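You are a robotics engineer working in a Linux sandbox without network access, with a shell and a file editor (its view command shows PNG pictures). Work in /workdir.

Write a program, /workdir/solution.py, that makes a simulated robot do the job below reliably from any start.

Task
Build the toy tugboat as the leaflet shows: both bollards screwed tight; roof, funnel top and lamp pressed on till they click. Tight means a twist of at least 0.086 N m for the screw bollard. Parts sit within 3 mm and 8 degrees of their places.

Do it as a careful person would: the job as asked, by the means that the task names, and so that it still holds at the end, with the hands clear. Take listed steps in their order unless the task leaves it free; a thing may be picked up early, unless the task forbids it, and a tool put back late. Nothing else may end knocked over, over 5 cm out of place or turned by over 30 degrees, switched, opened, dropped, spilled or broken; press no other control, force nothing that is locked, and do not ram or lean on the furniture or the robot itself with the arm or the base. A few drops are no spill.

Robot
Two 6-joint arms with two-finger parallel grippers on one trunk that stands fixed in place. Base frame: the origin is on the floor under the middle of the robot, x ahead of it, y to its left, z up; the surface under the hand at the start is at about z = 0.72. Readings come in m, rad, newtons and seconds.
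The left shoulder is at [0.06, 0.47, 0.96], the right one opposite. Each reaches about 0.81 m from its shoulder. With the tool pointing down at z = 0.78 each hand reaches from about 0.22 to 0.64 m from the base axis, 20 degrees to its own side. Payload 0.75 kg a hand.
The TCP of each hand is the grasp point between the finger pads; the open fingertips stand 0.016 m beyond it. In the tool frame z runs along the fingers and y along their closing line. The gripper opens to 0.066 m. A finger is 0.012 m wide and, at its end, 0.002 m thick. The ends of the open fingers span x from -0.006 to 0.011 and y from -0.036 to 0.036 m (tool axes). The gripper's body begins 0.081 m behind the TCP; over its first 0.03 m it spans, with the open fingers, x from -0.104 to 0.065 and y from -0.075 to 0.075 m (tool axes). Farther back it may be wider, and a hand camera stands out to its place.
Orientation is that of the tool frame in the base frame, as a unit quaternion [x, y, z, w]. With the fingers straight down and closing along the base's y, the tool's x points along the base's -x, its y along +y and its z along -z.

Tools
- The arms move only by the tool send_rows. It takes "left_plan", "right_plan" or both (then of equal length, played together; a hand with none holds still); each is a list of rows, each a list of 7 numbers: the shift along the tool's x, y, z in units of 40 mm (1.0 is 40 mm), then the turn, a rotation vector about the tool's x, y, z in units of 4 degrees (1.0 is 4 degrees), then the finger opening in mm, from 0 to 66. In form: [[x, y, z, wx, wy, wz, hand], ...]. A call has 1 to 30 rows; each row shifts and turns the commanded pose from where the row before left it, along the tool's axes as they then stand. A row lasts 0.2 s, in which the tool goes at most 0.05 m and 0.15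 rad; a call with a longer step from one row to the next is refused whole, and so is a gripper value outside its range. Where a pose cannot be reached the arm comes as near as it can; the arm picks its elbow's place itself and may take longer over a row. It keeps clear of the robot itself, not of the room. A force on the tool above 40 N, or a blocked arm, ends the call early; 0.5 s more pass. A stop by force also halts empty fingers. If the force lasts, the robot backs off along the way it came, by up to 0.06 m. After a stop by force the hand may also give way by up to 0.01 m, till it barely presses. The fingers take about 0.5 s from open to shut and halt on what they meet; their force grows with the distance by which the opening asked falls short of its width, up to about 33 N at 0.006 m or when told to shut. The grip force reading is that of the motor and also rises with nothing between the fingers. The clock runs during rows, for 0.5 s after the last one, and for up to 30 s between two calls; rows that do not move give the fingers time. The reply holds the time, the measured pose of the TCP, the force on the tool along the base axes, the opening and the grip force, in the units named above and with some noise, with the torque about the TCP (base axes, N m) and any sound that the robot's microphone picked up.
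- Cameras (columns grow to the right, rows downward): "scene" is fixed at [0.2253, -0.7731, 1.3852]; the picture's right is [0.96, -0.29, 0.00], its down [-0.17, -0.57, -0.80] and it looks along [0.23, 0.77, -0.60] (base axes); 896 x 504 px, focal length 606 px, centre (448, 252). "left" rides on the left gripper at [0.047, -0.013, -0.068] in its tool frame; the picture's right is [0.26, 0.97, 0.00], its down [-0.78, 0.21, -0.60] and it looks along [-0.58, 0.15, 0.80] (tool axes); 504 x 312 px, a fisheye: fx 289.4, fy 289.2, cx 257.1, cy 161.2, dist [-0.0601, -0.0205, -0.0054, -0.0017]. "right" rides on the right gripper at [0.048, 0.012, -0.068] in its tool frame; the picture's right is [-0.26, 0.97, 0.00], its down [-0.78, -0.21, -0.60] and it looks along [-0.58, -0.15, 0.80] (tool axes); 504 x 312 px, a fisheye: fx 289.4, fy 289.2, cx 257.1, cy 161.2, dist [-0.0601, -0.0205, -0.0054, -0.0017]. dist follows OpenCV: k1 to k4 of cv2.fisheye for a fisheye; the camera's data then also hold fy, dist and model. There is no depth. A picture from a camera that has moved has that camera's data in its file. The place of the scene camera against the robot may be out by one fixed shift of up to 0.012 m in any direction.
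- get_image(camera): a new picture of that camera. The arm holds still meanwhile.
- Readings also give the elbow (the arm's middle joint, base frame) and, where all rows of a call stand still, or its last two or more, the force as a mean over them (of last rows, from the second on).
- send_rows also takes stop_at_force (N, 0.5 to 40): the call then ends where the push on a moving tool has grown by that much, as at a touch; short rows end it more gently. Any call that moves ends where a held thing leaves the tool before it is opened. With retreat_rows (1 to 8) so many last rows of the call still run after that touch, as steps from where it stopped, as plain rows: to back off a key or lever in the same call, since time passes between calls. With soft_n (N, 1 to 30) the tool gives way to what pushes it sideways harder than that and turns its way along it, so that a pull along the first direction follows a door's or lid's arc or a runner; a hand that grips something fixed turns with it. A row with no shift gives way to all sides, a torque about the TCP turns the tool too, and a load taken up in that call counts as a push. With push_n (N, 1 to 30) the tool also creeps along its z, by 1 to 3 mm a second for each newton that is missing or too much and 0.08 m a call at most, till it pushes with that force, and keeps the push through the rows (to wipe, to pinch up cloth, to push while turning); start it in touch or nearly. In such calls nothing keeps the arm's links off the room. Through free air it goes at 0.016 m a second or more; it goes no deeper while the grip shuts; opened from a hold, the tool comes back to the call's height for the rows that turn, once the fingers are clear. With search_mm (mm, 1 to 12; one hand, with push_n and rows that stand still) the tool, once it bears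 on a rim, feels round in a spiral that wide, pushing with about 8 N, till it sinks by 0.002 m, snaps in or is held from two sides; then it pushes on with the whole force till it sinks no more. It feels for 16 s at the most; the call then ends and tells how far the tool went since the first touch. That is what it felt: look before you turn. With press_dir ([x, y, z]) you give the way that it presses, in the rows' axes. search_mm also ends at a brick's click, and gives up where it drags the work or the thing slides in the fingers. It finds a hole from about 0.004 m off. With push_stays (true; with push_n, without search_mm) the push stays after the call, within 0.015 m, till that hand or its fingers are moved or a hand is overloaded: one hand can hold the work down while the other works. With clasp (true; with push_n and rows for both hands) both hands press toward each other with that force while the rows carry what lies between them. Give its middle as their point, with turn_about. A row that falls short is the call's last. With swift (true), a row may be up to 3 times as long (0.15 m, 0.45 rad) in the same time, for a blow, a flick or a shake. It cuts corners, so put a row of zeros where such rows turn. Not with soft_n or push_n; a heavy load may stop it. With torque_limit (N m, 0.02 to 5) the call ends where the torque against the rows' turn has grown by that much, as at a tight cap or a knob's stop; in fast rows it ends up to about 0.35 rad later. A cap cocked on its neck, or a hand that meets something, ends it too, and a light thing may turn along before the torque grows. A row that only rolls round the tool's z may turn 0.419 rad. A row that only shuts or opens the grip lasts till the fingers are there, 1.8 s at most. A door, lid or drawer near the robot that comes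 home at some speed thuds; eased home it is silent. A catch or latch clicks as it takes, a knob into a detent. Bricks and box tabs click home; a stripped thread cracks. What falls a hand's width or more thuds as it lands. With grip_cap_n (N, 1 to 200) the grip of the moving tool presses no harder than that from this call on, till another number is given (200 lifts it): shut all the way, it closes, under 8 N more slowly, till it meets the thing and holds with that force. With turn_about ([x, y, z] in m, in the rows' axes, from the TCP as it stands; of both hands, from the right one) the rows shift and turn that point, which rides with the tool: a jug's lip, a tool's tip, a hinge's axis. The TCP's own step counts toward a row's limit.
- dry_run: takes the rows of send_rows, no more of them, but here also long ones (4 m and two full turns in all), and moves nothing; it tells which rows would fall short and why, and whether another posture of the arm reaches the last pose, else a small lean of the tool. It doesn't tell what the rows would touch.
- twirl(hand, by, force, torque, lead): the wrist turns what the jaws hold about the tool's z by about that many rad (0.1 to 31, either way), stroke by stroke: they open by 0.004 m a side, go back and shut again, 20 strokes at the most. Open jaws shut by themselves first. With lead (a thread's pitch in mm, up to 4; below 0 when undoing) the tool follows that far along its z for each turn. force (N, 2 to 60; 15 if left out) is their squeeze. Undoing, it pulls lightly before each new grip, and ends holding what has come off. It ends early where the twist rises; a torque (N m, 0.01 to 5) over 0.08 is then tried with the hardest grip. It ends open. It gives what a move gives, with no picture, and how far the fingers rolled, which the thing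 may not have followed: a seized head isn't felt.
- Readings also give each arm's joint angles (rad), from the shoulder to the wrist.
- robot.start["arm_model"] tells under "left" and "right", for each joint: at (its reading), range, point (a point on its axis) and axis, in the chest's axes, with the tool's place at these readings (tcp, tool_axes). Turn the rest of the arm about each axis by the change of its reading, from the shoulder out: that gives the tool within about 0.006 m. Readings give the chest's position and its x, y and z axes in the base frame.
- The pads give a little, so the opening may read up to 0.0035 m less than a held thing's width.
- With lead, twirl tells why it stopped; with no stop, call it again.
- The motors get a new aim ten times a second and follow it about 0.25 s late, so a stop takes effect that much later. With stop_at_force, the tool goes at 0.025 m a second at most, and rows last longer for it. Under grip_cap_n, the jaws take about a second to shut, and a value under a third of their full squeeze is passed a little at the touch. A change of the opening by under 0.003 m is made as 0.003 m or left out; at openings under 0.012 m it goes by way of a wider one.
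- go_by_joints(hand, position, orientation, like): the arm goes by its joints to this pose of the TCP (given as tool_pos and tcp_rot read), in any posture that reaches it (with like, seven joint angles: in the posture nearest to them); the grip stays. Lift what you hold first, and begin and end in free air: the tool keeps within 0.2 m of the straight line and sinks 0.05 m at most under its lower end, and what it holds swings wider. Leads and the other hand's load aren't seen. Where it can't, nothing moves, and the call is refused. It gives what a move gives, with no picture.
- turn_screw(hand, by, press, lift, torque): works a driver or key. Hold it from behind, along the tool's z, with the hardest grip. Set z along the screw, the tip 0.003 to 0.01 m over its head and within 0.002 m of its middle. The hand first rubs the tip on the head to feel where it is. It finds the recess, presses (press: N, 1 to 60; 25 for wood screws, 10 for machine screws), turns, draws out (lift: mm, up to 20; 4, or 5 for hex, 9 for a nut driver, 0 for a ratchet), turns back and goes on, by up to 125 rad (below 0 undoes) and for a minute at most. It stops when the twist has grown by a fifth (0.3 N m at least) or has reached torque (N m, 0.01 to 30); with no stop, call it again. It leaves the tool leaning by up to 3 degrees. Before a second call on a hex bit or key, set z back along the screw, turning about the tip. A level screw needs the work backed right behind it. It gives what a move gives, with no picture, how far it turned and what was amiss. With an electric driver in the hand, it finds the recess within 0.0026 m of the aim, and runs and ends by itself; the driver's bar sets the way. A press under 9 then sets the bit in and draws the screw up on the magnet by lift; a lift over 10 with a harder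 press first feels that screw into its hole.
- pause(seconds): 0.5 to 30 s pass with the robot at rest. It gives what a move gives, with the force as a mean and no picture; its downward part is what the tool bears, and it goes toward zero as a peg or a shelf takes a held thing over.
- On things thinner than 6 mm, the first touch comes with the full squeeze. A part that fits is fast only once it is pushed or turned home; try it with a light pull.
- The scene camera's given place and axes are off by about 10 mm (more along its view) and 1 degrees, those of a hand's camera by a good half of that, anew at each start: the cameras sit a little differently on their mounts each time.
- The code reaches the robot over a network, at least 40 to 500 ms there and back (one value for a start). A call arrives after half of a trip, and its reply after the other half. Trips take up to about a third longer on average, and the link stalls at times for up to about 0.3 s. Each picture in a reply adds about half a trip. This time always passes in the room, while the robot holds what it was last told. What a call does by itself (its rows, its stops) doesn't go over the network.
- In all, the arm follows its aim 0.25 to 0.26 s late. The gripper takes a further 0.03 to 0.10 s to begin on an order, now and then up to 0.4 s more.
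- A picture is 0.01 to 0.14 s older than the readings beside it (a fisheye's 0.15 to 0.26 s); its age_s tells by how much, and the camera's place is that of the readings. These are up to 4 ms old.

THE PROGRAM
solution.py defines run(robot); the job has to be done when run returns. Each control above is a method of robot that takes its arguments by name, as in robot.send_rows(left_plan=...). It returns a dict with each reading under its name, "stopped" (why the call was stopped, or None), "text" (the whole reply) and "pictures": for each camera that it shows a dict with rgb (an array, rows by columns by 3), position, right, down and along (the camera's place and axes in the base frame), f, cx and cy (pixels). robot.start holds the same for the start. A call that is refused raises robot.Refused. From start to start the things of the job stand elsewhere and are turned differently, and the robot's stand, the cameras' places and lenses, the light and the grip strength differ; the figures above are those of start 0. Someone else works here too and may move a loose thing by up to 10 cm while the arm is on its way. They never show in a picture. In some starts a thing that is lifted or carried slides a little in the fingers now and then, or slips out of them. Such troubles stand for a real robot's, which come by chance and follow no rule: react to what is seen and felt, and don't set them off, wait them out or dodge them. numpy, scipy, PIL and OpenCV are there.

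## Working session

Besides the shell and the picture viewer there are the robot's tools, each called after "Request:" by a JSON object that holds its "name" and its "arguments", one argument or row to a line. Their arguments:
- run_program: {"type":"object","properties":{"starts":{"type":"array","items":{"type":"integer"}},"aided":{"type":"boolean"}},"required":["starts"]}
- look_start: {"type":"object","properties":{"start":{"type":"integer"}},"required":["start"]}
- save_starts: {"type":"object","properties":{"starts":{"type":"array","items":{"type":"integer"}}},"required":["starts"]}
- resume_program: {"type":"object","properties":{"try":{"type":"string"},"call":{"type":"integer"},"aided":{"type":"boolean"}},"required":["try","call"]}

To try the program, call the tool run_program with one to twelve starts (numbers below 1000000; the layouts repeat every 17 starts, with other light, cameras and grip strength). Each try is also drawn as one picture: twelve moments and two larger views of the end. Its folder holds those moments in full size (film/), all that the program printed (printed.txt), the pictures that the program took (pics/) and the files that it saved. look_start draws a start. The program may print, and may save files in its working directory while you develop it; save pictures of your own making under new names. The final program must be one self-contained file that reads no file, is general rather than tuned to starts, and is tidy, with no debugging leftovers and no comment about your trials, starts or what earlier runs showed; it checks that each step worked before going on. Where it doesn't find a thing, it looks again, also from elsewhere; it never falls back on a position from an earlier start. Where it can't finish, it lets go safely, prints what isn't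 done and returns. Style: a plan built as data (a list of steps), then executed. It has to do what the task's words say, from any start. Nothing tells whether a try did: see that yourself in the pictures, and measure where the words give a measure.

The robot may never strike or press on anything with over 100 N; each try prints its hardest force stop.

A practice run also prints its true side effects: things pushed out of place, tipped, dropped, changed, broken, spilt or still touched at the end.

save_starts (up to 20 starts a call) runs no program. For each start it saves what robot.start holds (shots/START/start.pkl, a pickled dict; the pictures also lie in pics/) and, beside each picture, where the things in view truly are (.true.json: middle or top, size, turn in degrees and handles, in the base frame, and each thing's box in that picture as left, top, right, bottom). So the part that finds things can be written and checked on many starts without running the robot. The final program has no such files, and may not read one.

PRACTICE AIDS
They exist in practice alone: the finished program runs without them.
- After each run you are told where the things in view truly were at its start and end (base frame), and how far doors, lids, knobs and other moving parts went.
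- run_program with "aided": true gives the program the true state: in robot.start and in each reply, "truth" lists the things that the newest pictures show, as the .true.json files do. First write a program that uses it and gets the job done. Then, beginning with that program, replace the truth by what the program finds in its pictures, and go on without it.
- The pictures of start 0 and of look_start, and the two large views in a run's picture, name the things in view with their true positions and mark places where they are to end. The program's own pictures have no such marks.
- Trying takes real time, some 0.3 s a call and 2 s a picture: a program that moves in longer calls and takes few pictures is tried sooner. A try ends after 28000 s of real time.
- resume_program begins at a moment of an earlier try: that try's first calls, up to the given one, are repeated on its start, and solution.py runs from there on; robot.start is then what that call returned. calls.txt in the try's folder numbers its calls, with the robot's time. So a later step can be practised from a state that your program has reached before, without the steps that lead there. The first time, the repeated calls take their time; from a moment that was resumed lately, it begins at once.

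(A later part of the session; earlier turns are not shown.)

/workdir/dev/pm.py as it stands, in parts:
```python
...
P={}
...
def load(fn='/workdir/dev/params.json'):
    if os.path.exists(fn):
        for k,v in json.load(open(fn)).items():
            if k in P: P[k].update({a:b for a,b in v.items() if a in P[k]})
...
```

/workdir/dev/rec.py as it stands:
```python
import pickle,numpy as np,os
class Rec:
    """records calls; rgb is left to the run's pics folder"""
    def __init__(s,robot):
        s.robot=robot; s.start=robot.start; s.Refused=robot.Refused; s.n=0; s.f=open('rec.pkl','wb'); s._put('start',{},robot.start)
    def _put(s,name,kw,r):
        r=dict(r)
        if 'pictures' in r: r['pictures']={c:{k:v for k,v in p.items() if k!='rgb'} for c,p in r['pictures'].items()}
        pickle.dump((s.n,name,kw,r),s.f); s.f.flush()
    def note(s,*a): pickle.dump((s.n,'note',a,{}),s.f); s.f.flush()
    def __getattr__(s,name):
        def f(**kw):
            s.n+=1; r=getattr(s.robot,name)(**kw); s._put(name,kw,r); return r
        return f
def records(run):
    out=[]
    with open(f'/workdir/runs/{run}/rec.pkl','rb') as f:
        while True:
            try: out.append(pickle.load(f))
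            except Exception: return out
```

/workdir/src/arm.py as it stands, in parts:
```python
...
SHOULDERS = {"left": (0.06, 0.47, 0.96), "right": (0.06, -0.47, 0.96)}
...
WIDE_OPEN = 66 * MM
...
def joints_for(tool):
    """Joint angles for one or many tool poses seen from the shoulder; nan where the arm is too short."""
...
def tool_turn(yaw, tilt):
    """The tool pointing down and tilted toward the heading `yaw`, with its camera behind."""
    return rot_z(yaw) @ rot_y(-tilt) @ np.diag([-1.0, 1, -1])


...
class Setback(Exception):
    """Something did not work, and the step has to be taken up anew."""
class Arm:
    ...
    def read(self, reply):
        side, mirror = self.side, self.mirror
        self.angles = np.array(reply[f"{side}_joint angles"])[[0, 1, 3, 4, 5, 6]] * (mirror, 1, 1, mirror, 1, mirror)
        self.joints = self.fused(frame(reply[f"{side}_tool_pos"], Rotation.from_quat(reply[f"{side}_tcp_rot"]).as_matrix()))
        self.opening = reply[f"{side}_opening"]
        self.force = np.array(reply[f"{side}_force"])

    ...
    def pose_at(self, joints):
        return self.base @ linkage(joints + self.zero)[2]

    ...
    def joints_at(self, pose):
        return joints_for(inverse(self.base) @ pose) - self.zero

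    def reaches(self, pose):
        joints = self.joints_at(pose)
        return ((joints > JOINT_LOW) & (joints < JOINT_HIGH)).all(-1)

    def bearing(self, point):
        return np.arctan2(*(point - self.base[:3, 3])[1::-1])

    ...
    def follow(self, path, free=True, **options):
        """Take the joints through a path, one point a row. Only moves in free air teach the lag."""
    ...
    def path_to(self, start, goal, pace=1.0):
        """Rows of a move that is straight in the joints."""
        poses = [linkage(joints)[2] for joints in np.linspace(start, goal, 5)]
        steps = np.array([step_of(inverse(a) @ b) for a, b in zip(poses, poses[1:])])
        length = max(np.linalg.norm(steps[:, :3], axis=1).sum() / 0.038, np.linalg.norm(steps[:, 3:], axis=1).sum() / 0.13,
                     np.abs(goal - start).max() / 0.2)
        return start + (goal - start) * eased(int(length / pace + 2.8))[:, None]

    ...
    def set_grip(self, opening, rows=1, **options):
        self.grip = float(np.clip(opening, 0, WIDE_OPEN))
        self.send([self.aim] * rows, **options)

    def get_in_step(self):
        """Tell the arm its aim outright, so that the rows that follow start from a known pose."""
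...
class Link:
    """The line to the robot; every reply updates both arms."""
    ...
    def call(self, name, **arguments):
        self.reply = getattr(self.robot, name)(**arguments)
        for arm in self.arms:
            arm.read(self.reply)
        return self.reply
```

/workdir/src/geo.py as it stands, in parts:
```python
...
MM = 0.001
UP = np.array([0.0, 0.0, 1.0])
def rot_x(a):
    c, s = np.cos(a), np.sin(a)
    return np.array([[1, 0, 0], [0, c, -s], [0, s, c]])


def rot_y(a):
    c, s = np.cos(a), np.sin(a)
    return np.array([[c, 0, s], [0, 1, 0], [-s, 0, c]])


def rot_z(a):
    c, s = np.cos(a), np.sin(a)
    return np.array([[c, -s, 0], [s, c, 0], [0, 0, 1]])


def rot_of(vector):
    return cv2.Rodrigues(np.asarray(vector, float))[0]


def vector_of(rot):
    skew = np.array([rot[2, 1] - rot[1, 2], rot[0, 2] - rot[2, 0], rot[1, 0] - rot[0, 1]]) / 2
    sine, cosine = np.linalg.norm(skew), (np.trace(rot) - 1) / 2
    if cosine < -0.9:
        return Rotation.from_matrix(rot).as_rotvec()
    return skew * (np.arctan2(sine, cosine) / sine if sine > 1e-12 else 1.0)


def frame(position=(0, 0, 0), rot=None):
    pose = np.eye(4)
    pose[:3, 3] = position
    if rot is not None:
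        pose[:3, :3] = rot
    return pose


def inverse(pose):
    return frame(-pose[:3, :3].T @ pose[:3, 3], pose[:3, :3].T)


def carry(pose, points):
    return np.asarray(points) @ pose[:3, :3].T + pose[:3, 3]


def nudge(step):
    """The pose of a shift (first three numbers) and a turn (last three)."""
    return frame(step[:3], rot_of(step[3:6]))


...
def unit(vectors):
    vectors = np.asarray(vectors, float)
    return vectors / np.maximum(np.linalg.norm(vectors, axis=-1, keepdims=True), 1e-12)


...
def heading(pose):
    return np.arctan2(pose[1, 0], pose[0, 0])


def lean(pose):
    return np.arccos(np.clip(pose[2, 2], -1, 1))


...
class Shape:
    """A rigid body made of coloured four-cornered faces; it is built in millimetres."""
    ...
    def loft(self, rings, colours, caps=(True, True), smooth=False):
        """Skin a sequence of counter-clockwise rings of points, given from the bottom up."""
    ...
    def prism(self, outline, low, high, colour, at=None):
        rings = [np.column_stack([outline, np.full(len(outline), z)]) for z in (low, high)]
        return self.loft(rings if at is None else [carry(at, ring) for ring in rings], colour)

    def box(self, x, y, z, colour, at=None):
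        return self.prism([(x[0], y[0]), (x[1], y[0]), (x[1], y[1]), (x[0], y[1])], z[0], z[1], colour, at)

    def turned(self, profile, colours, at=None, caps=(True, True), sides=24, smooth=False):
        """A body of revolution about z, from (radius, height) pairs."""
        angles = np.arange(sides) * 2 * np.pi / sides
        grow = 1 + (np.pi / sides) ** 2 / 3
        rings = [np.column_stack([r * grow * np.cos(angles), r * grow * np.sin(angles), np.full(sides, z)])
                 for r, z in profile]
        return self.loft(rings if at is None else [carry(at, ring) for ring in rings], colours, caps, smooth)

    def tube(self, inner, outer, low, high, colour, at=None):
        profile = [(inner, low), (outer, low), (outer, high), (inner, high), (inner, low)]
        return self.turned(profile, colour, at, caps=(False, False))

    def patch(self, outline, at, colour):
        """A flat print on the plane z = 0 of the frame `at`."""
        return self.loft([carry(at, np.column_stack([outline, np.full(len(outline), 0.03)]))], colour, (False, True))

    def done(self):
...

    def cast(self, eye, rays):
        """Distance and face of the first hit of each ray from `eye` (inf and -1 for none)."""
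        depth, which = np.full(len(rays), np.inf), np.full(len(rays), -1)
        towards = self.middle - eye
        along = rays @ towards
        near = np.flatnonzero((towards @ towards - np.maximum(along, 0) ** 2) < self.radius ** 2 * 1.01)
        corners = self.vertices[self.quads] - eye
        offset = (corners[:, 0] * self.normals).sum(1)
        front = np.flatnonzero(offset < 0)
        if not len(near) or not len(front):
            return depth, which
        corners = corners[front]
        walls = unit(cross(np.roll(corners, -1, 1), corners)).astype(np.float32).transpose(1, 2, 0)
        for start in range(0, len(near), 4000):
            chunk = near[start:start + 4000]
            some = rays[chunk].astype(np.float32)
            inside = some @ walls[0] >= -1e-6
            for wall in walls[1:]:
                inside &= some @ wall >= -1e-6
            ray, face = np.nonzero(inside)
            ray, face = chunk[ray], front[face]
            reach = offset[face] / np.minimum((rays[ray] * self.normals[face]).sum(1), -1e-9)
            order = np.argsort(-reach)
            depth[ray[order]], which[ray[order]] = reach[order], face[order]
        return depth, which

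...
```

View /workdir/v/a.png

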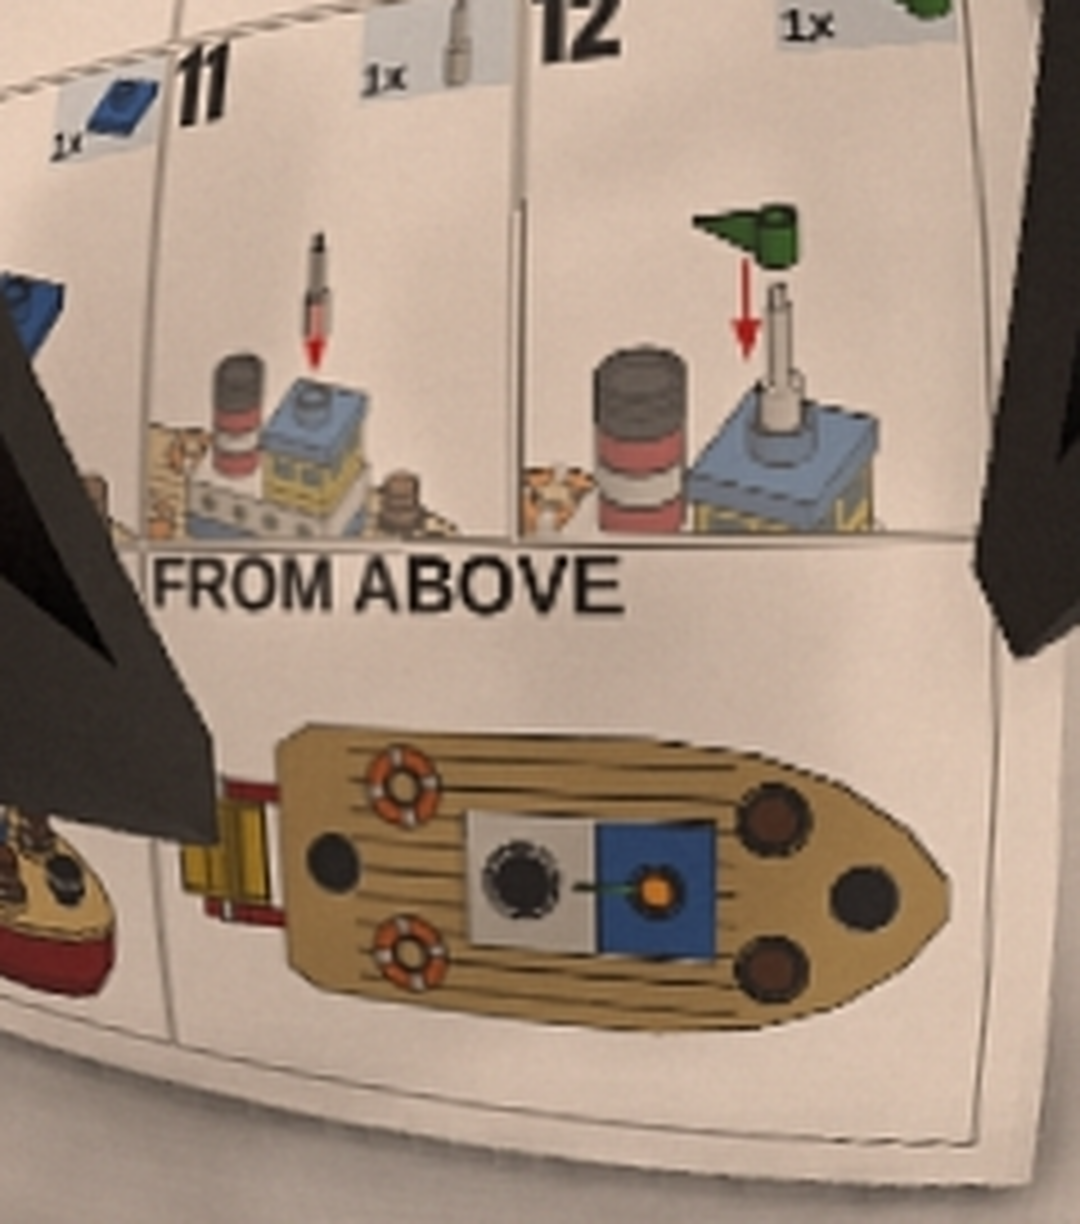

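```bash
cd /workdir/dev; python3 - <<'E'
import sys; sys.path[:0]=['/workdir/src','/workdir/dev']
from rec import *
R=records('008_start3')
r=R[5][3]; print({k:v for k,v in r.items() if k not in('text','pictures','truth')})
import pickle
s=pickle.load(open('../shots/3/start.pkl','rb')); p=s['pictures']['right']; print({k:v for k,v in p.items() if k!='rgb'})
F,M=pickle.load(open('finger.pkl','rb')); print({k:round(v,2) for k,v in F.items()})
import json; P=json.load(open('params.json')); print({k:{a:round(b,2) for a,b in P[k].items()} for k in('lamp','wheel')})
E
cat load.py; cat ba.py | head -70; cat t4.py; cat ../runs/008_start3/calls.txt | head -12; diff geo.py ../src/geo.py | head; ls -la geo.py vis.py
```

```text
{}
{'position': array([ 0.3029, -0.0252,  1.0333]), 'right': array([ 0.2477,  0.9686, -0.0208]), 'down': array([ 0.7862, -0.1884,  0.5886]), 'along': array([ 0.5662, -0.1621, -0.8081]), 'f': 289.4, 'cx': 257.1, 'cy': 161.2, 'fy': 289.2, 'dist': array([-0.0601, -0.0205, -0.0054, -0.0017]), 'model': 'fisheye', 'age_s': 0.168}
{'z': np.float64(15.88), 'a': np.float64(-1.36), 'b': np.float64(8.55), 'sa': np.float64(0.36), 'sb': np.float64(0.2), 'i': np.float64(-0.05), 'si': np.float64(0.1), 'o': np.float64(1.81), 'so': np.float64(0.44), 'top': np.float64(27.07), 'i2': np.float64(8.08), 'h0': np.float64(24.2), 'h1': np.float64(26.37), 'h2': np.float64(27.14), 'h3': np.float64(27.02), 'h4': np.float64(25.81), 'h5': np.float64(23.63), 'h6': np.float64(19.12), 'h7': np.float64(19.18)}
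{'lamp': {'r': 7.08, 'h': 8.73, 'R': 7.27, 'c': 13.13, 'top': 20.38, 'i': 3.0}, 'wheel': {'r': 23.12, 'w': 22.58, 't': 3.18, 'ar': 3.49, 'al': 32.81, 'bt': 1.03, 'br': 24.51}}
import pickle,numpy as np
def pics(run):
    L=pickle.load(open(f'/workdir/runs/{run}/log.pkl','rb'))
    return [(e[1],e[2],e[3],e[4]['pictures'][e[1]]) for e in L if e[0]=='pic']
from load import *; from draw import *; import sys; sys.path.insert(0,'..'); from mont import mont
import pm, kin, time
def planar(x,y,yaw,z=0.728): return frame((x,y,z),rot_z(np.radians(yaw)))
def world16():
    W=[('board',planar(0.45,0.04,-90)),('hull',planar(0.51,0.023,-90)),('deck',planar(0.355,0.035,-89)),
     ('weight',planar(0.61,0.374,-38)),('weight',planar(0.455,0.238,-154)),('cabin',planar(0.575,-0.23,-88)),('house',planar(0.485,-0.17,-88)),
     ('red',planar(0.609,-0.025,0)),('white',planar(0.394,-0.168,0)),('red',planar(0.405,-0.217,0)),('mast',planar(0.325,-0.192,0)),('pennant',planar(0.328-0.0125,-0.238,0)),
     ('life',planar(0.33,0.345,0)),('life',planar(0.336,0.213,0)),('barrel',planar(0.449,0.319,0)),('barrel',planar(0.408,0.306,0)),
     ('wheel',planar(0.582,0.265,27,0.751)),('bollard',planar(0.52,0.378,0)),('bollard',planar(0.378,0.242,0)),('roof',planar(0.485,-0.26,-89)),('cap',planar(0.294,-0.146,0)),
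     ('lamp',frame((0.404,-0.265-0.0095,0.735),rot_z(np.radians(-172))@rot_x(np.pi/2)))]
    return [list(w) for w in W]
def dataset():
    D=[]
    for run,h in (('004_start16','right'),('003_start16','left')):
        ps=[p for p in pics(run) if p[0]==h]
        dark=np.percentile(np.array([p[3]['rgb'].max(2) for p in ps]),85,axis=0)<75
        guard=cv2.dilate(dark.astype(np.uint8),np.ones((9,9),np.uint8))>0
        for p in ps:
            pic=Picture(p[3]); pic.guard=guard; pic.hand=h; pic.tag=p[1]; pic.q=kin.from_reading(h,p[2][h+'_joint angles']); pic.cam=pic.given.copy(); pic.reading=p[2]; D.append(pic)
    return D
def fitcam(pic,bodies,reaches,wanted=None,prior=(0.01,0.06)):
    c0=pic.cam.copy(); q=0
    for reach in reaches:
        E=[match_edges(pic,e,reach) for e in expected_edges(pic,pic.cam,bodies,wanted or range(len(bodies)),5,pic.guard) if len(e.depth)]
        if not E: return 0
        e=Edges(points=np.concatenate([carry(bodies[e.body][1],e.points) for e in E]),**{k:np.concatenate([getattr(e,k) for e in E]) for k in ('target','normals','weight')})
        for sc in (1,0.7,0.5,0.35):
            ee=Edges(**e.__dict__); ee.points=carry(inverse(pic.cam),e.points)
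            m,J,w=edge_terms(pic,np.eye(4),ee,max(0.8,reach*sc))
            W=np.diag([prior[0]**-2]*3+[prior[1]**-2]*3)*max(1,reach**2/4)
            pic.cam=pic.cam@nudge(np.linalg.solve(W+J.T@(J*w[:,None]),J.T@(w*m)-W@step_of(inverse(c0)@pic.cam)))
        q=((np.abs(m)<1)*e.weight).sum()/len(m)
    return q
if __name__=='__main__':
    D=dataset(); W=world16(); S={n:pm.shape(n) for n in pm.B}
    bodies=[(S[n],T) for n,T in W]
    t=time.time()
    for i,pic in enumerate(D):
        pic.quality=fitcam(pic,bodies,(28,20,12,8,5,3),list(range(1,len(W))))
        print(i,pic.tag,round(pic.quality,2),(step_of(inverse(pic.given)@pic.cam)*([1000]*3+[57.3]*3)).round(1),end=' | ' if i%2==0 else '\n')
    print(time.time()-t)
    pickle.dump([(p.cam,p.quality) for p in D],open('cams0.pkl','wb'))
    mont([overlay(D[i],D[i].cam,bodies,spacing=1.5,guard=D[i].guard) for i in (25,42,53,33,80,83)],'../v/a.png',2,0.9)
from ba2 import *
from scipy.optimize import least_squares
D,W=state(); bundle(D,W,world16(),(3,2,2),verbose=False); store(D,W); print(pm.P['life'],pm.P['bollard']); print([(n,T[:3,3].round(4),np.degrees(heading(T)).round(2)) for n,T in W[:3]], step_of(W[16][1]))
def chain(h,q):
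    """joint axes and points + tool pose"""
    A=rot_z(q[0]); ax=[A[:,2]]; pt=[kin.SH[h]]*2
    A=A@rot_y(q[1]); ax.append(A[:,1]); e=kin.SH[h]+A@[0.06,0,0.3]; pt.append(e)
    A=A@rot_y(q[2]-np.pi/2); ax.append(A[:,1]); w=e+A@[0.3,0,0]; pt+=[w]*3
    A=A@rot_x(q[3]); ax.append(A[:,0]); A=A@rot_y(q[4]); ax.append(A[:,1]); A=A@rot_x(q[5]); ax.append(A[:,0])
    R=A@kin.TOOL
    return np.array(ax),np.array(pt),frame(w+R[:,2]*0.1998,R)
for h in ('right','left'):
    DD=[p for p in D if p.hand==h and p.quality>0.55]
    M=np.mean([step_of(inverse(chain(h,p.q)[2])@p.given) for p in DD],0); print(h,len(DD),M.round(5)); M=nudge(M)
    def grav(q):
        ax,pt,T=chain(h,q)
        c=[(pt[1]+pt[2])/2,(pt[2]+pt[3])/2,carry(T,[0,0,-0.11])]; m=[0.8,0.7,0.9]
        tau=np.zeros(6)
        for j in range(6):
            for k in range(3):
                if j<=k+1 or k==2: tau[j]+=ax[j]@np.cross(c[k]-pt[j],[0,0,-9.81*m[k]])
        return tau
    for name in ('mount','off','off+sag','off+sag+sign','off+sag+base','all'):
        def model(x,p):
            T0=p.given@inverse(M); ax,pt,_=chain(h,p.q); dq=np.zeros(6); tau=grav(p.q)
            if name!='mount': dq=dq+x[6:12]
            if 'sag' in name or name=='all': dq=dq+x[12:18]*tau
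            if 'sign' in name or name=='all': dq=dq+x[18:24]*np.tanh(tau/0.05)
            if name=='all': dq=dq+x[30:36]*p.q
            T=T0
            for j in range(5,-1,-1): T=frame(pt[j])@frame(rot=rot_of(ax[j]*dq[j]))@frame(-pt[j])@T
            if 'base' in name or name=='all': T=frame(kin.SH[h])@nudge(x[24:30])@frame(-kin.SH[h])@T
            return T@M@nudge(x[:6])
        tip=inverse(M)
        def res(x): return np.array([step_of(inverse(p.cam@tip)@model(x,p)@tip) for p in DD])*([1000]*3+[200]*3)
        s=least_squares(lambda x:np.r_[res(x).ravel(),x*10],np.zeros(36),loss='soft_l1',x_scale=0.01)
        r=res(s.x)/([1]*3+[200/57.3]*3)
        print(name,'rms',r.std(0).round(2),'\n   mount',(s.x[:6]*([1000]*3+[57.3]*3)).round(2),'off',np.degrees(s.x[6:12]).round(2),'sag',np.degrees(s.x[12:18]).round(2),'sign',np.degrees(s.x[18:24]).round(2),'base',(s.x[24:30]*([1000]*3+[57.3]*3)).round(2),'gain',(s.x[30:]*100).round(2))
1 0.9 s go_by_joints
2 2.0 s go_by_joints
3 4.4 s send_rows
4 7.5 s send_rows
5 9.2 s send_rows
6 10.4 s send_rows
7 11.7 s send_rows
8 12.7 s send_rows
9 14.0 s send_rows
10 15.2 s send_rows
11 16.5 s send_rows
12 17.9 s send_rows
-rw-r--r-- 1 agent agent 9069 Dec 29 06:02 geo.py
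-rw-r--r-- 1 agent agent 7991 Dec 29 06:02 vis.py
```

```bash
cd /workdir; python3 - <<'E'
import json,glob,numpy as np
for s in range(17):
    T={}
    for f in glob.glob(f'shots/{s}/pics/*.true.json'):
        for t in json.load(open(f))['things']: T[(t['name'],tuple(t['centre']))]=t
    d=[t for t in T.values() if 'deck' in t['name']]
    print(s,len(T),d[0]['centre'][:2] if d else None, sorted(set(t['name'] for t in T.values())) if s==0 else '')
E
ls runs/008_start3; python3 -c "
import sys; sys.path[:0]=['/workdir/src','/workdir/dev']
from rec import *
R=records('006_start3'); print(R[0][3].keys()); print(R[0][3].get('truth'))" | cut -c1-1500
```

```text
0 16 [0.405, -0.065] ['ballast weight', 'life ring', 'paddle wheel', 'pennant', 'red funnel ring', 'screw bollard', 'toy barrel', 'toy mast', 'toy tug cabin', 'toy tug deck', 'wheelhouse', 'white funnel ring']
1 16 [0.355, 0.035] 
2 16 [0.305, 0.085] 
3 16 [0.355, 0.035] 
4 16 [0.405, 0.035] 
5 16 [0.305, -0.115] 
6 16 [0.355, 0.085] 
7 16 [0.275, -0.079] 
8 16 [0.355, -0.065] 
9 16 [0.355, 0.035] 
10 16 [0.355, -0.015] 
11 16 [0.355, -0.115] 
12 16 [0.405, -0.015] 
13 16 [0.305, 0.035] 
14 16 [0.405, -0.065] 
15 16 [0.305, -0.015] 
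16 16 [0.355, 0.035] 
calls.txt
film
film.png
pics
printed.txt
rec.pkl
solution.pyTraceback (most recent call last):
  File "<string>", line 4, in <module>
    R=records('006_start3'); print(R[0][3].keys()); print(R[0][3].get('truth'))
  File "/workdir/dev/rec.py", line 17, in records
    with open(f'/workdir/runs/{run}/rec.pkl','rb') as f:
         ~~~~^^^^^^^^^^^^^^^^^^^^^^^^^^^^^^^^^^^^^
FileNotFoundError: [Errno 2] No such file or directory: '/workdir/runs/006_start3/rec.pkl'
```

```bash
cd /workdir; rm dev/geo.py dev/vis.py; ln -s ../src/geo.py dev/geo.py; ln -s ../src/vis.py dev/vis.py
cat > src/parts.py <<'E'
from geo import *
# ---------------------------------------------------------------- the kit (millimetres; x points to the bow)

BOARD_TOP = 0.728
QUARTER = np.pi / 2
ROUND = 24


def spot(x=0.0, y=0.0, z=0.0, rot=None):
    return frame((x, y, z), rot)


def mirrored(half):
    return np.array([(x, -y) for x, y in half] + list(half[::-1]))


def oblong(length, width):
    return mirrored([(-length, width), (length, width)])


def polygon(radius, sides=20):
    angles = (np.arange(sides) + 0.5) * 2 * np.pi / sides
    return radius * np.column_stack([np.cos(angles), np.sin(angles)])


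def level(outline, z):
    return np.column_stack([outline, np.full(len(outline), z)])


def inset(outline, by):
    inward = unit(np.roll(outline, -1, 0) - outline)[:, ::-1] * (-1, 1)
    before = np.roll(inward, 1, 0)
    return outline + by * (inward + before) / (1 + (inward * before).sum(1))[:, None]


def wall(quarter, out, along=0.0, z=0.0):
    """A frame on an upright wall that faces so many quarter turns from the bow."""
    return frame(rot=rot_z(quarter * QUARTER)) @ spot(out, along, z, np.array([[0, 0, 1.0], [1, 0, 0], [0, 1, 0]]))


STUDS, HOLES, POCKETS = (-109.5, 104.0), (-109.0, 105.0), (-45.6, 19.3)
RIM, FLOOR, DECK, CABIN, HOUSE, ROOF, RING = 43.4, 18.2, 5.9, 35.3, 30.1, 10.6, 13.6
POST, CUP, PEG, FORK = -26.1, (71.1, 29.0), (-75.8, 35.2), (-165.6, 0.0, 35.6)


def hull_shape():
    rim = mirrored([(-135.3, 48.1), (-117.0, 57.3), (26.8, 57.3), (63.1, 52.9), (93.2, 43.1), (118.2, 26.5), (133.5, 7.4)])
    shape = Shape().loft([level(rim * (0.894, 0.786), 0), level(rim, RIM), level(inset(rim, 4.2), RIM),
                          level(inset(rim, 7.1), FLOOR)], "red")
    for x in STUDS:
        shape.turned([(6.9, FLOOR), (6.9, 43.8)], "red", spot(x))
        shape.turned([(4.0, 43.8), (4.0, 62.0), (3.0, 63.9)], "white", spot(x))
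    for x in POCKETS:
        walls = ((17.7, FLOOR), (17.7, 22.6), (14.8, 22.6), (14.8, FLOOR))
        shape.loft([level(oblong(half, half) + (x, 0), z) for half, z in walls], "red", (False, False))
    for y in ((-31.4, -23.7), (23.7, 31.4)):
        shape.box((-177.4, -130.3), y, (22.0, 32.1), "red")
        shape.box((-177.4, -169.9), y, (32.1, 42.3), "red").box((-161.3, -153.8), y, (32.1, 42.3), "red")
    return shape


def deck_shape():
    rim = mirrored([(-135.1, 48.2), (-119.2, 57.7), (27.9, 57.7), (64.8, 53.1), (95.1, 43.0), (120.0, 26.0), (135.1, 7.0)])
    shape = Shape().prism(rim, 0, DECK, "tan").box((-45.0, 45.3), (-23.1, 23.1), (DECK, 18.5), "tan")
    for x in HOLES:
        shape.patch(polygon(4.56), spot(x, 0, DECK), "hole")
    for side in (-1, 1):
        shape.turned([(6.87, DECK), (6.87, 17.0)], "tan", spot(PEG[0], side * PEG[1]))
        shape.tube(10.46, 13.45, DECK, 12.3, "tan", spot(CUP[0], side * CUP[1]))
    return shape


def cabin_shape():
    shape = Shape().loft([level(oblong(49.85, 27.85), z) for z in (0, 14.4, CABIN)], ["blue", "white"])
    shape.box((10.8, 43.1), (-19.1, 19.1), (CABIN, 42.5), "white")
    shape.turned([(5.75, CABIN), (5.75, 77.6), (4.5, 77.6), (4.5, 85.3), (3.0, 86.8)], "white", spot(POST))
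    for quarter in (1, 3):
        for along in (-33.9, -11.3, 11.3, 33.9):
            shape.patch(polygon(5.87), wall(quarter, 27.85, along, 24.85), "glass")
    return shape


def house_shape():
    shape = Shape().box((-21, 21), (-23.9, 23.9), (0, HOUSE), "yellow").box((-18.4, 18.4), (-21.35, 21.35), (HOUSE, 35.4), "yellow")
    for quarter in range(4):
        out, middle, half = (23.9, 9.25, 7.57) if quarter % 2 else (21.0, 10.6, 8.65)
        for along in (-middle, middle):
            shape.patch(oblong(half, 6.05), wall(quarter, out, along, 21.9), "glass")
    return shape


def life_ring_shape():
    corners = ((12.8, 3.2), (12.8, 8.3), (11.2, 8.3), (11.2, 3.2))
    profile = [(r + 3.2 * np.sin(a), z - 3.2 * np.cos(a))
               for k, (r, z) in enumerate(corners) for a in (k + np.array([0, 0.5, 1])) * QUARTER]
    return Shape().turned(profile + profile[:1], "orange", caps=(False, False), smooth=True)


def lamp_shape():
    dome = [(7.27, 8.7)] + [(7.27 * np.cos(a), 13.1 + 7.3 * np.sin(a)) for a in np.linspace(0, 1.4, 6)]
    return Shape().turned([(7.1, 0), (7.1, 8.7)], "orange").turned(dome, "amber", smooth=True)


def wheel_shape():
    shape, axle = Shape(), spot(rot=rot_x(QUARTER))
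    for low in (-22.6, 19.4):
        shape.prism(polygon(25.0, 8), low, low + 3.2, "yellow", axle)
    for low in (-32.8, 22.6):
        shape.turned([(3.5, low), (3.5, low + 10.2)], "white", axle)
    for k in range(4):
        shape.box((-24.5, 24.5), (-19.4, 19.4), (-1, 1), "yellow", spot(rot=rot_y((k + 0.5) * np.pi / 4)))
    return shape


def finger_shape(side):
    """A finger in the tool's frame, with the hand shut."""
    rings = []
    for z, front in ((-81, 19.2), (-59, 19.1), (-57, 23.6), (-54, 25.8), (-51, 27.0), (-48, 27.1), (-45, 26.4),
                     (-42, 24.2), (-38, 19.3), (15.88, 8.55)):
        back = 15.8 - z
        low, inner, outer = -1.36 - 0.358 * min(back, 68), 0.1 * min(back, 73) - 0.05, 1.81 + 0.442 * back if z > -40 else 27.07
        near, far = sorted((side * inner, side * outer))
        rings.append(np.array([(low, near, z), (front, near, z), (front, far, z), (low, far, z)]))
    return Shape().loft(rings, "finger").done()


FINGERS = {side: finger_shape(side) for side in (-1, 1)}


class Pinch:
    """Where a part may be held: the point between the pads, the headings of the closing line, and the width there."""

    def __init__(self, point, width, headings=(0,), toll=0.0):
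        self.point, self.width, self.headings, self.toll = np.array(point) * MM, width * MM, np.radians(headings), toll


class Kind:
    """A sort of part: its shape, how often it repeats in a turn, its pinches and the ways it can lie."""

    def __init__(self, name, shape, repeats=1, pinches=(), tumbles=(), flips=False):
        self.name, self.shape, self.repeats, self.pinches = name, shape.done(), repeats, pinches
        self.twins = [frame(rot=rot_z(k * 2 * np.pi / repeats)) for k in range(repeats)]
        if flips:
            self.twins += [twin @ frame(UP * self.shape.high[2], rot_x(np.pi)) for twin in self.twins]
        self.rests = [frame(-UP * (self.shape.vertices @ turn[2]).min(), turn) for turn in (np.eye(3), *tumbles)]


ON_SIDE, ON_EDGE, OVER = rot_y(QUARTER), rot_x(QUARTER), rot_y(np.pi)
ANY_WAY = range(0, 360, 15)

BOARD = Kind("board", Shape().box((-349.2, 349.2), (-179.1, 179.1), (-7.6, 0), "teal"), 2)
HULL = Kind("hull", hull_shape())
DECK_PLATE = Kind("deck", deck_shape(), 1, [Pinch((-6, 0, 12.5), 46.2, (0, 180))])
WEIGHT = Kind("ballast weight", Shape().box((-13.85, 13.85), (-13.85, 13.85), (0, 19.3), "steel"), 4,
              [Pinch((0, 0, 12), 27.7)], [ON_SIDE], True)
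BOLLARD = Kind("bollard", Shape().turned([(8.5, 0), (8.5, 7.45), (12.57, 7.45), (12.57, 17.8), (8.6, 19), (2, 20)], "black"),
               ROUND, [Pinch((0, 0, 12.8), 25.1)], [ON_SIDE, OVER])
BARREL = Kind("barrel", Shape().turned([(9.7, z) for z in (0, 7.3, 9.9, 17.6, 20.2, 27.5)],
                                       ["brown", "hoop", "brown", "hoop", "brown"]),
              ROUND, [Pinch((0, 0, 17), 19.4)], [ON_SIDE], True)
LIFE_RING = Kind("life ring", life_ring_shape(), ROUND, [Pinch((0, 0, 6.5), 32.0)], [], True)
CABIN_BOX = Kind("cabin", cabin_shape(), 1, [Pinch((0, 0, 24), 55.7, (0, 180)), Pinch((POST, 0, 56), 11.5, ANY_WAY, 3.0)], [ON_EDGE])
RED_RING, WHITE_RING = (Kind(f"{paint} funnel ring", Shape().tube(6.5, 14.8, 0, RING, paint), ROUND,
                             [Pinch((0, 0, 7.5), 29.6)], [ON_SIDE], True) for paint in ("red", "white"))
FUNNEL_TOP = Kind("funnel top", Shape().turned([(15.77, 0), (15.77, 16.6), (12.5, 16.6), (12.5, 12.4)], "black"),
                  ROUND, [Pinch((0, 0, 9), 31.5)], [ON_SIDE, OVER])
WHEELHOUSE = Kind("wheelhouse", house_shape(), 2, [Pinch((0, 0, 21), 47.8), Pinch((0, 0, 21), 42.0, (90,))], [ON_SIDE, ON_EDGE, OVER])
ROOF_PLATE = Kind("roof", Shape().box((-22.8, 22.8), (-25.75, 25.75), (0, ROOF), "blue").tube(7.3, 10.6, ROOF, 22.3, "blue"), 2,
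                  [Pinch((0, 0, 6.5), 51.5), Pinch((0, 0, 6.5), 45.6, (90,)), Pinch((0, 0, 17.5), 21.2, ANY_WAY[:12], 3.0)], [OVER])
MAST = Kind("mast", Shape().turned([(7, 0), (7, 26), (3.64, 26), (3.64, 57.2), (2.24, 57.2), (2.24, 65.2), (1, 66.7)], "white"),
            ROUND, [Pinch((0, 0, 19.5), 14.0)], [ON_SIDE])
PENNANT = Kind("pennant", Shape().tube(4.15, 7, 0, 17.6, "green").prism([(6.5, 0.3), (31.7, 9), (6.5, 17.5)], -1, 1, "green",
                                                                      spot(rot=ON_EDGE)),
               1, [Pinch((0, 0, 9.5), 14.0, (0, 180)), Pinch((0, 0, 9.5), 14.0, (-20, 20, 160, 200), 1.0)],
               [rot_y(0.19) @ ON_EDGE], True)
LAMP = Kind("lamp", lamp_shape(), ROUND, [Pinch((0, 0, 9.5), 14.4)], [ON_SIDE])
WHEEL = Kind("paddle wheel", wheel_shape(), 2, [Pinch((0, 0, 15), 45.2)])

KIT = [CABIN_BOX, WHEEL, WHEELHOUSE, ROOF_PLATE, WEIGHT, WEIGHT, FUNNEL_TOP, RED_RING, RED_RING, WHITE_RING, LIFE_RING,
       LIFE_RING, BARREL, BARREL, BOLLARD, BOLLARD, MAST, PENNANT, LAMP]
E
cd src; python3 -c "
from parts import *
for k in KIT: print(k.name,len(k.shape.quads),len(k.twins),[round(r[2,3]*1000,1) for r in k.rests])"; cd ..; grep -n "gripper\|collision" -il dev/*.py; ls runs/003_start16/pics | head -8
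```

```text
cabin 206 1 [np.float64(-0.0), np.float64(27.9)]
paddle wheel 144 2 [np.float64(23.1)]
wheelhouse 20 2 [np.float64(-0.0), np.float64(21.0), np.float64(23.9), np.float64(35.4)]
roof 102 2 [np.float64(-0.0), np.float64(22.3)]
ballast weight 6 8 [np.float64(-0.0), np.float64(13.8)]
ballast weight 6 8 [np.float64(-0.0), np.float64(13.8)]
funnel top 94 24 [np.float64(-0.0), np.float64(15.9), np.float64(16.6)]
red funnel ring 96 48 [np.float64(-0.0), np.float64(14.9)]
red funnel ring 96 48 [np.float64(-0.0), np.float64(14.9)]
white funnel ring 96 48 [np.float64(-0.0), np.float64(14.9)]
life ring 288 48 [np.float64(-0.0)]
life ring 288 48 [np.float64(-0.0)]
barrel 142 48 [np.float64(-0.0), np.float64(9.8)]
barrel 142 48 [np.float64(-0.0), np.float64(9.8)]
bollard 142 24 [np.float64(-0.0), np.float64(12.6), np.float64(20.0)]
bollard 142 24 [np.float64(-0.0), np.float64(12.6), np.float64(20.0)]
mast 166 24 [np.float64(-0.0), np.float64(7.0)]
pennant 101 2 [np.float64(-0.0), np.float64(7.0)]
lamp 212 24 [np.float64(-0.0), np.float64(7.3)]
000_left.json
000_left.png
000_right.json
000_right.png
000_scene.json
000_scene.png
006_right.json
006_right.png
```

```bash
cd /workdir; python3 - <<'E'
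s=open('src/geo.py').read()
s=s.replace('''    def cast(self, eye, rays):''','''    def skin(self, spacing):
        """Points all over the surface, about `spacing` apart."""
        points = []
        for a, b, c, d in self.vertices[self.quads]:
            u, v = (np.linspace(0, 1, int(max(np.linalg.norm(p - q), np.linalg.norm(r - s)) / spacing + 1.8))[:, None, None]
                    for p, q, r, s in ((a, b, d, c), (a, d, b, c)))
            near, far = a + (b - a) * u, d + (c - d) * u
            points.append((near + (far - near) * v.reshape(1, -1, 1)).reshape(-1, 3))
        points = np.concatenate(points)
        return points[np.unique(np.round(points / (0.7 * spacing)), axis=0, return_index=True)[1]]

    def cast(self, eye, rays):''')
open('src/geo.py','w').write(s)
E
cat > src/space.py <<'E'
from arm import *
from parts import *
# ---------------------------------------------------------------- free space

PAD = np.array([3.6, 0.0, 12.9]) * MM
GAZE = unit([0.0, -0.33, 1.0])
MARGINS = ((0, 0.2), (1, 0.4), (2, 0.6), (4, 0.8), (7, 0.8), (12, 12.0))
AMPLE = len(MARGINS)
HAND_BOXES = (((-28, 28), (-79, 79), (-115, -78)), ((-110, -20), (-29, 29), (-140, -84)),
              ((20, 70), (-5, 31), (-112, -62)), ((-35, 35), (-35, 35), (-230, -115)))
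KNUCKLE = ((-30, 29), (6, 30), (-81, -37))
FINGER_POINTS = np.concatenate([FINGERS[1].skin(4 * MM), Shape().box(*KNUCKLE, "finger").done().skin(9 * MM)])
PALM_POINTS = np.concatenate([Shape().box(*box, "finger").done().skin(10 * MM) for box in HAND_BOXES])


def finger_points(opening):
    one = FINGER_POINTS + (0, opening / 2, 0)
    return np.concatenate([one, one * (1, -1, 1)])


def hand_points(arm, *openings):
    return np.concatenate([PALM_POINTS * (1, arm.mirror, 1)] + [finger_points(opening) for opening in openings])


class Ground:
    """Height maps of all that stands on the table, each with a wider margin than the one before."""

    CORNER, CELLS = np.array([0.1, -0.6]), (800, 1200)

    def __init__(self, bodies, back_wall):
        top = np.full(self.CELLS, BOARD_TOP, np.float32)
        faces = [carry(pose, shape.vertices)[shape.quads[shape.normals @ pose[2, :3] > 0.02]] for shape, pose in bodies]
        for face in sorted((face for some in faces for face in some), key=lambda face: face[:, 2].max()):
            corners = np.round((face[:, 1::-1] - self.CORNER[::-1]) / MM * 16).astype(np.int32)
            cv2.fillConvexPoly(top, corners, float(face[:, 2].max()), shift=4)
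        beyond = self.CORNER[0] + np.arange(self.CELLS[0]) * MM - back_wall[0]
        behind = np.abs(self.CORNER[1] + np.arange(self.CELLS[1]) * MM - back_wall[1]) < 0.24
        top = np.maximum(top, BOARD_TOP + np.clip(4 * beyond, 0, 0.32)[:, None] * behind).astype(np.float32)
        maps, grown = [], 0
        for across, above in MARGINS:
            top = cv2.dilate(top, cv2.getStructuringElement(cv2.MORPH_ELLIPSE, (2 * (across - grown) + 1,) * 2))
            maps.append(top + np.float32(above * MM))
            grown = across
        self.maps = np.stack(maps, -1).reshape(-1, AMPLE)
        self.highest = self.maps[:, -1].max()

    def cells(self, points):
        cell = np.clip(((points[..., :2] - self.CORNER) / MM + 0.5).astype(int), 0, np.array(self.CELLS) - 1)
        return cell[..., 0] * self.CELLS[1] + cell[..., 1]

    def room(self, poses, points):
        """For each pose, how many of the margins the points keep; 0 is a collision."""
        kept = np.zeros(len(poses), int)
        for start in range(0, len(poses), 100):
            some = poses[start:start + 100]
            placed = points @ some[:, :3, :3].transpose(0, 2, 1) + some[:, None, :3, 3]
            cells, kept[start:start + 100] = self.cells(placed), AMPLE
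            pose, point = np.nonzero(self.maps[cells, -1] > placed[..., 2])
            np.minimum.at(kept, start + pose, (self.maps[cells[pose, point]] <= placed[pose, point, 2:]).sum(1))
        return kept

    def hides(self, target, eyes):
        """Whether something stands between a point and each of the eyes."""
        line = target + unit(eyes - target)[:, None] * np.arange(0.025, 0.12, 0.003)[:, None]
        return (self.maps[self.cells(line), 2] > line[..., 2]).any(1)


def raised(arm, joints, height):
    """The joints that hold the tool at a height, drawn toward the shoulder as far as the reach demands."""
    pose = arm.pose_at(joints)
    lift, inward = max(height - pose[2, 3], 0), unit((arm.base[:3, 3] - pose[:3, 3]) * (1, 1, 0))
    for ease, back in ((ease, back) for ease in (1, 0.7, 0.4, 0) for back in np.arange(0, 0.6 * lift + MM, 0.005)):
        turn = rot_of(vector_of(tool_turn(heading(pose) + np.pi, 0) @ pose[:3, :3].T) * (1 - ease))
        high = frame(pose[:3, 3] + UP * lift + inward * back, turn @ pose[:3, :3])
        if arm.reaches(high) and np.abs(arm.joints_at(high) - joints).max() < 1.5:
            return arm.joints_at(high)
    return joints


def route(arm, ground, goal, points):
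    """The lowest series of joint angles that takes the points, which ride with the tool, clear to the goal."""
    start, best = arm.joints, None
    ends = [arm.pose_at(start), arm.pose_at(goal)]
    tight = ground.room(np.array(ends), points)
    for lift in (None, 0.0, 0.025, 0.05, 0.08, 0.12, 0.17, 0.23):
        stops = [start, goal]
        if lift is not None:
            stops[1:1] = [raised(arm, joints, max(end[2, 3] for end in ends) + lift) for joints in stops]
        poses = np.array([arm.pose_at(joints) for a, b in zip(stops, stops[1:])
                          for joints in np.linspace(a, b, int(np.abs(b - a).max() / 0.025) + 2)])
        due = np.full(len(poses), AMPLE)
        for end, room in zip(ends, tight):
            if room < AMPLE:
                due = np.minimum(due, room + np.linalg.norm(poses[:, :3, 3] - end[:3, 3], axis=1) // 0.012)
        short = np.maximum(due - ground.room(poses, points), 0).max()
        if best is None or short < best[0]:
            best = short, stops
        if short == 0:
            break
    if best[0] > 2:
        raise Setback(f"the {arm.side} arm has no free way")
    stops = best[1]
    return [stop for before, stop in zip(stops, stops[1:]) if np.abs(stop - before).max() > 1e-3]


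def viewpoint(arm, ground, target, distance, taken=(), slant=0.45):
    """Joint angles from which the hand's camera sees a point well, and from another side than the eyes in `taken`."""
    ahead, poses = arm.bearing(target), []
    for yaw, tilt in ((ahead + yaw, tilt) for yaw in np.radians(range(-150, 151, 15)) for tilt in np.radians(range(-40, 41, 10))):
        turn = tool_turn(yaw, tilt)
        poses.append(frame(target - turn @ carry(arm.mount, GAZE * distance), turn))
    poses = np.array(poses)
    poses = poses[arm.reaches(poses)]
    poses = poses[ground.room(poses - frame(UP * 0.015, np.zeros((3, 3))), hand_points(arm, WIDE_OPEN)) == AMPLE]
    if not len(poses):
        return None
    eyes, joints = (poses @ arm.mount)[:, :3, 3], arm.joints_at(poses)
    sights = unit(eyes - target)
    cost = 4 * (np.arccos(sights[:, 2]) - slant) ** 2 + 0.25 * np.abs(joints - arm.joints).max(1) + 3 * ground.hides(target, eyes)
    cost += 0.3 * np.maximum(0.6 - joints[:, [2, 4]], 0).sum(1) / 0.3 + 0.1 * np.abs(joints[:, 5])
    for eye in taken:
        cost += 1.5 * np.exp(-0.5 * (np.linalg.norm(sights - unit(eye - target), axis=1) / 0.35) ** 2)
    return joints[cost.argmin()]
E
cat > solution.py <<'E'
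import sys; sys.path[:0]=['/workdir/src','/workdir/dev']
from space import *
from rec import Rec
def run(robot):
    d=[t for t in robot.start['truth'] if 'deck' in t['name']][0]['centre']
    hull=np.array([d[0]+0.154,d[1]-0.013,BOARD_TOP])
    if abs(d[0]-0.275)<0.005: hull=np.array([0.459,-0.078,BOARD_TOP])
    robot=Rec(robot); link=Link(robot); rad=np.radians
    for a in link.arms: a.get_in_step()
    blind=Ground([(Shape().box((0,800),(-600,600),(0,90),'table').done(),frame((0.1,0,BOARD_TOP)))],(0.62,0))
    g=Ground([(Shape().box((0,800),(-600,600),(0,90),'table').done(),frame((0.1,0,BOARD_TOP))),],(hull[0]+0.14,hull[1]))
    g.hides=lambda t,e: Ground.hides(g2,t,e)
    g2=Ground([(HULL.shape,frame(hull,rot_z(-np.pi/2)))],(1,0))
    def go(a,q,gr):
        stops=[a.joints]+route(a,gr,q,hand_points(a,WIDE_OPEN))
        if len(stops)>1: a.follow(np.concatenate([a.path_to(p,q) for p,q in zip(stops,stops[1:])]))
    def pic(a,tag):
        link.call('get_image',camera=a.side); robot.note('pic',a.side,tag)
    park=lambda o: o.joints_at(frame([0.33,-0.47*o.mirror,1.0],tool_turn(0,0)))
    for a,o in (link.arms,link.arms[::-1]):
        go(o,park(o),blind)
        for k,(x,tilt,op) in enumerate(((0.29,-5,66),(0.33,5,30),(0.33,5,10),(0.38,14,66))):
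            if k!=2: go(a,a.joints_at(frame([x,-0.03*a.mirror,1.04],tool_turn(0,rad(tilt)))),blind)
            if abs(a.grip-op*MM)>MM: a.set_grip(op*MM)
            pic(a,'over')
        for dx,dy in ((-0.1,0.05),(0.07,0.07),(0.04,0.25),(-0.15,0.25)):
            t=hull+(dx,-dy*a.mirror+0.015,0.01); taken=[]
            for dist in (0.28,0.22):
                q=viewpoint(a,g,t,dist,taken)
                if q is None: print('none',dx,dy); continue
                go(a,q,g); pic(a,'survey'); taken.append((a.pose@a.mount)[:3,3])
E
cat > dev/fake.py <<'E'
"""kinematic stand-in for the robot, for dry tests"""
import sys; sys.path[:0]=['/workdir/src','/workdir/dev']
from arm import *
import pickle,json,glob
class Fake:
    class Refused(Exception): pass
    def __init__(s,n):
        s.start=pickle.load(open(f'/workdir/shots/{n}/start.pkl','rb')); s.r=dict(s.start); s.t=0
        s.start['truth']=json.load(open(f'/workdir/shots/{n}/pics/000_scene.true.json'))['things']
        s.T={h:frame(s.r[h+'_tool_pos'],Rotation.from_quat(s.r[h+'_tcp_rot']).as_matrix()) for h in('left','right')}
    def reply(s):
        for h,T in s.T.items():
            q=joints_for(inverse(frame(SHOULDERS[h]))@T); m=1 if h=='right' else -1
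            q=q*(m,1,1,m,1,m); s.r[h+'_joint angles']=[q[0],q[1],0,*q[2:]]; s.r[h+'_tool_pos']=T[:3,3]; s.r[h+'_tcp_rot']=Rotation.from_matrix(T[:3,:3]).as_quat()
        s.r['stopped']=None; s.r['clock']=s.t; return dict(s.r)
    def go_by_joints(s,hand,position,orientation,like):
        s.T[hand]=frame(position,Rotation.from_quat(orientation).as_matrix()); return s.reply()
    def send_rows(s,**k):
        for h in s.T:
            for r in k.get(h+'_plan',[]): s.T[h]=s.T[h]@nudge(np.r_[np.array(r[:3])*0.04,np.radians(r[3:6])*4]); s.r[h+'_opening']=r[6]*MM; s.t+=0.2
        s.t+=0.7; return s.reply()
    def get_image(s,camera):
        T=s.T[camera]; print(camera,round(s.t,1),T[:3,3].round(3),'tilt',round(np.degrees(np.pi-lean(T))),np.round(s.r[camera+'_joint angles'],2)); return s.reply()
E
mkdir -p /tmp/w; cd /tmp/w; time python3 -c "
import sys; sys.path[:0]=['/workdir','/workdir/dev']
from fake import *; import solution
solution.run(Fake(4))"
```

```text
right 4.0 [ 0.287 -0.029  1.064] tilt 5 [1.06 0.53 0.   0.8  0.08 1.81 1.08]
right 6.4 [ 0.334 -0.029  1.049] tilt 6 [ 1.04  0.57  0.    0.78 -0.08  1.72  1.03]
right 7.3 [ 0.334 -0.029  1.049] tilt 6 [ 1.04  0.57  0.    0.78 -0.08  1.72  1.03]
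right 9.7 [ 0.383 -0.029  1.047] tilt 15 [ 1.01  0.62  0.    0.71 -0.21  1.66  0.98]
right 11.6 [ 0.387 -0.008  0.929] tilt 10 [ 1.    0.73  0.    0.9  -0.14  1.4   0.95]
right 14.9 [ 0.508 -0.073  0.864] tilt 40 [0.51 1.1  0.   0.56 0.7  1.55 1.45]
right 17.6 [ 0.602 -0.128  0.935] tilt 41 [0.43 0.72 0.   1.06 0.61 0.88 2.11]
right 19.1 [ 0.605 -0.103  0.863] tilt 40 [0.46 0.87 0.   1.01 0.63 0.79 2.08]
right 21.4 [ 0.576 -0.309  0.927] tilt 41 [0.08 0.49 0.   1.48 0.78 0.98 1.6 ]
right 25.3 [ 0.567 -0.182  0.877] tilt 10 [ 0.57  0.87  0.    0.81 -0.16  1.39  1.2 ]
right 27.8 [ 0.493 -0.267  0.926] tilt 39 [0.23 0.75 0.   1.01 0.54 1.8  0.9 ]
right 31.3 [ 0.367 -0.224  0.877] tilt 10 [ 0.71  0.18  0.    2.   -0.08  0.79  0.38]
left 37.7 [0.288 0.027 1.05 ] tilt 5 [1.06 0.55 0.   0.8  0.08 1.81 1.08]
left 40.1 [0.333 0.029 1.048] tilt 6 [ 1.05  0.57  0.    0.78 -0.08  1.72  1.03]
left 41.0 [0.333 0.029 1.048] tilt 6 [ 1.05  0.57  0.    0.78 -0.08  1.72  1.03]
left 43.4 [0.382 0.029 1.046] tilt 15 [ 1.02  0.62  0.    0.71 -0.21  1.66  0.98]
left 45.3 [0.422 0.076 0.937] tilt 0 [0.83 0.68 0.   0.96 0.   1.5  0.85]
left 48.4 [0.501 0.151 0.86 ] tilt 40 [0.39 0.83 0.   1.1  0.71 1.37 1.26]
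left 50.7 [0.621 0.205 0.939] tilt 41 [0.26 0.75 0.   0.98 0.69 1.11 1.81]
left 52.2 [0.617 0.18  0.86 ] tilt 40 [0.3  0.88 0.   1.01 0.73 1.   1.76]
left 54.5 [0.59  0.385 0.928] tilt 40 [-0.08  0.6   0.    1.29  0.74  1.24  1.43]
left 57.8 [0.571 0.252 0.876] tilt 10 [ 0.46  0.74  0.    1.05 -0.17  1.27  1.22]
left 60.5 [0.499 0.331 0.916] tilt 40 [0.13 0.8  0.   0.97 0.45 1.91 0.73]
left 64.0 [0.368 0.302 0.877] tilt 10 [ 0.5   0.06  0.    2.17 -0.    0.73  0.02]
real	0m1.033s
user	0m0.972s
sys	0m0.174s
```

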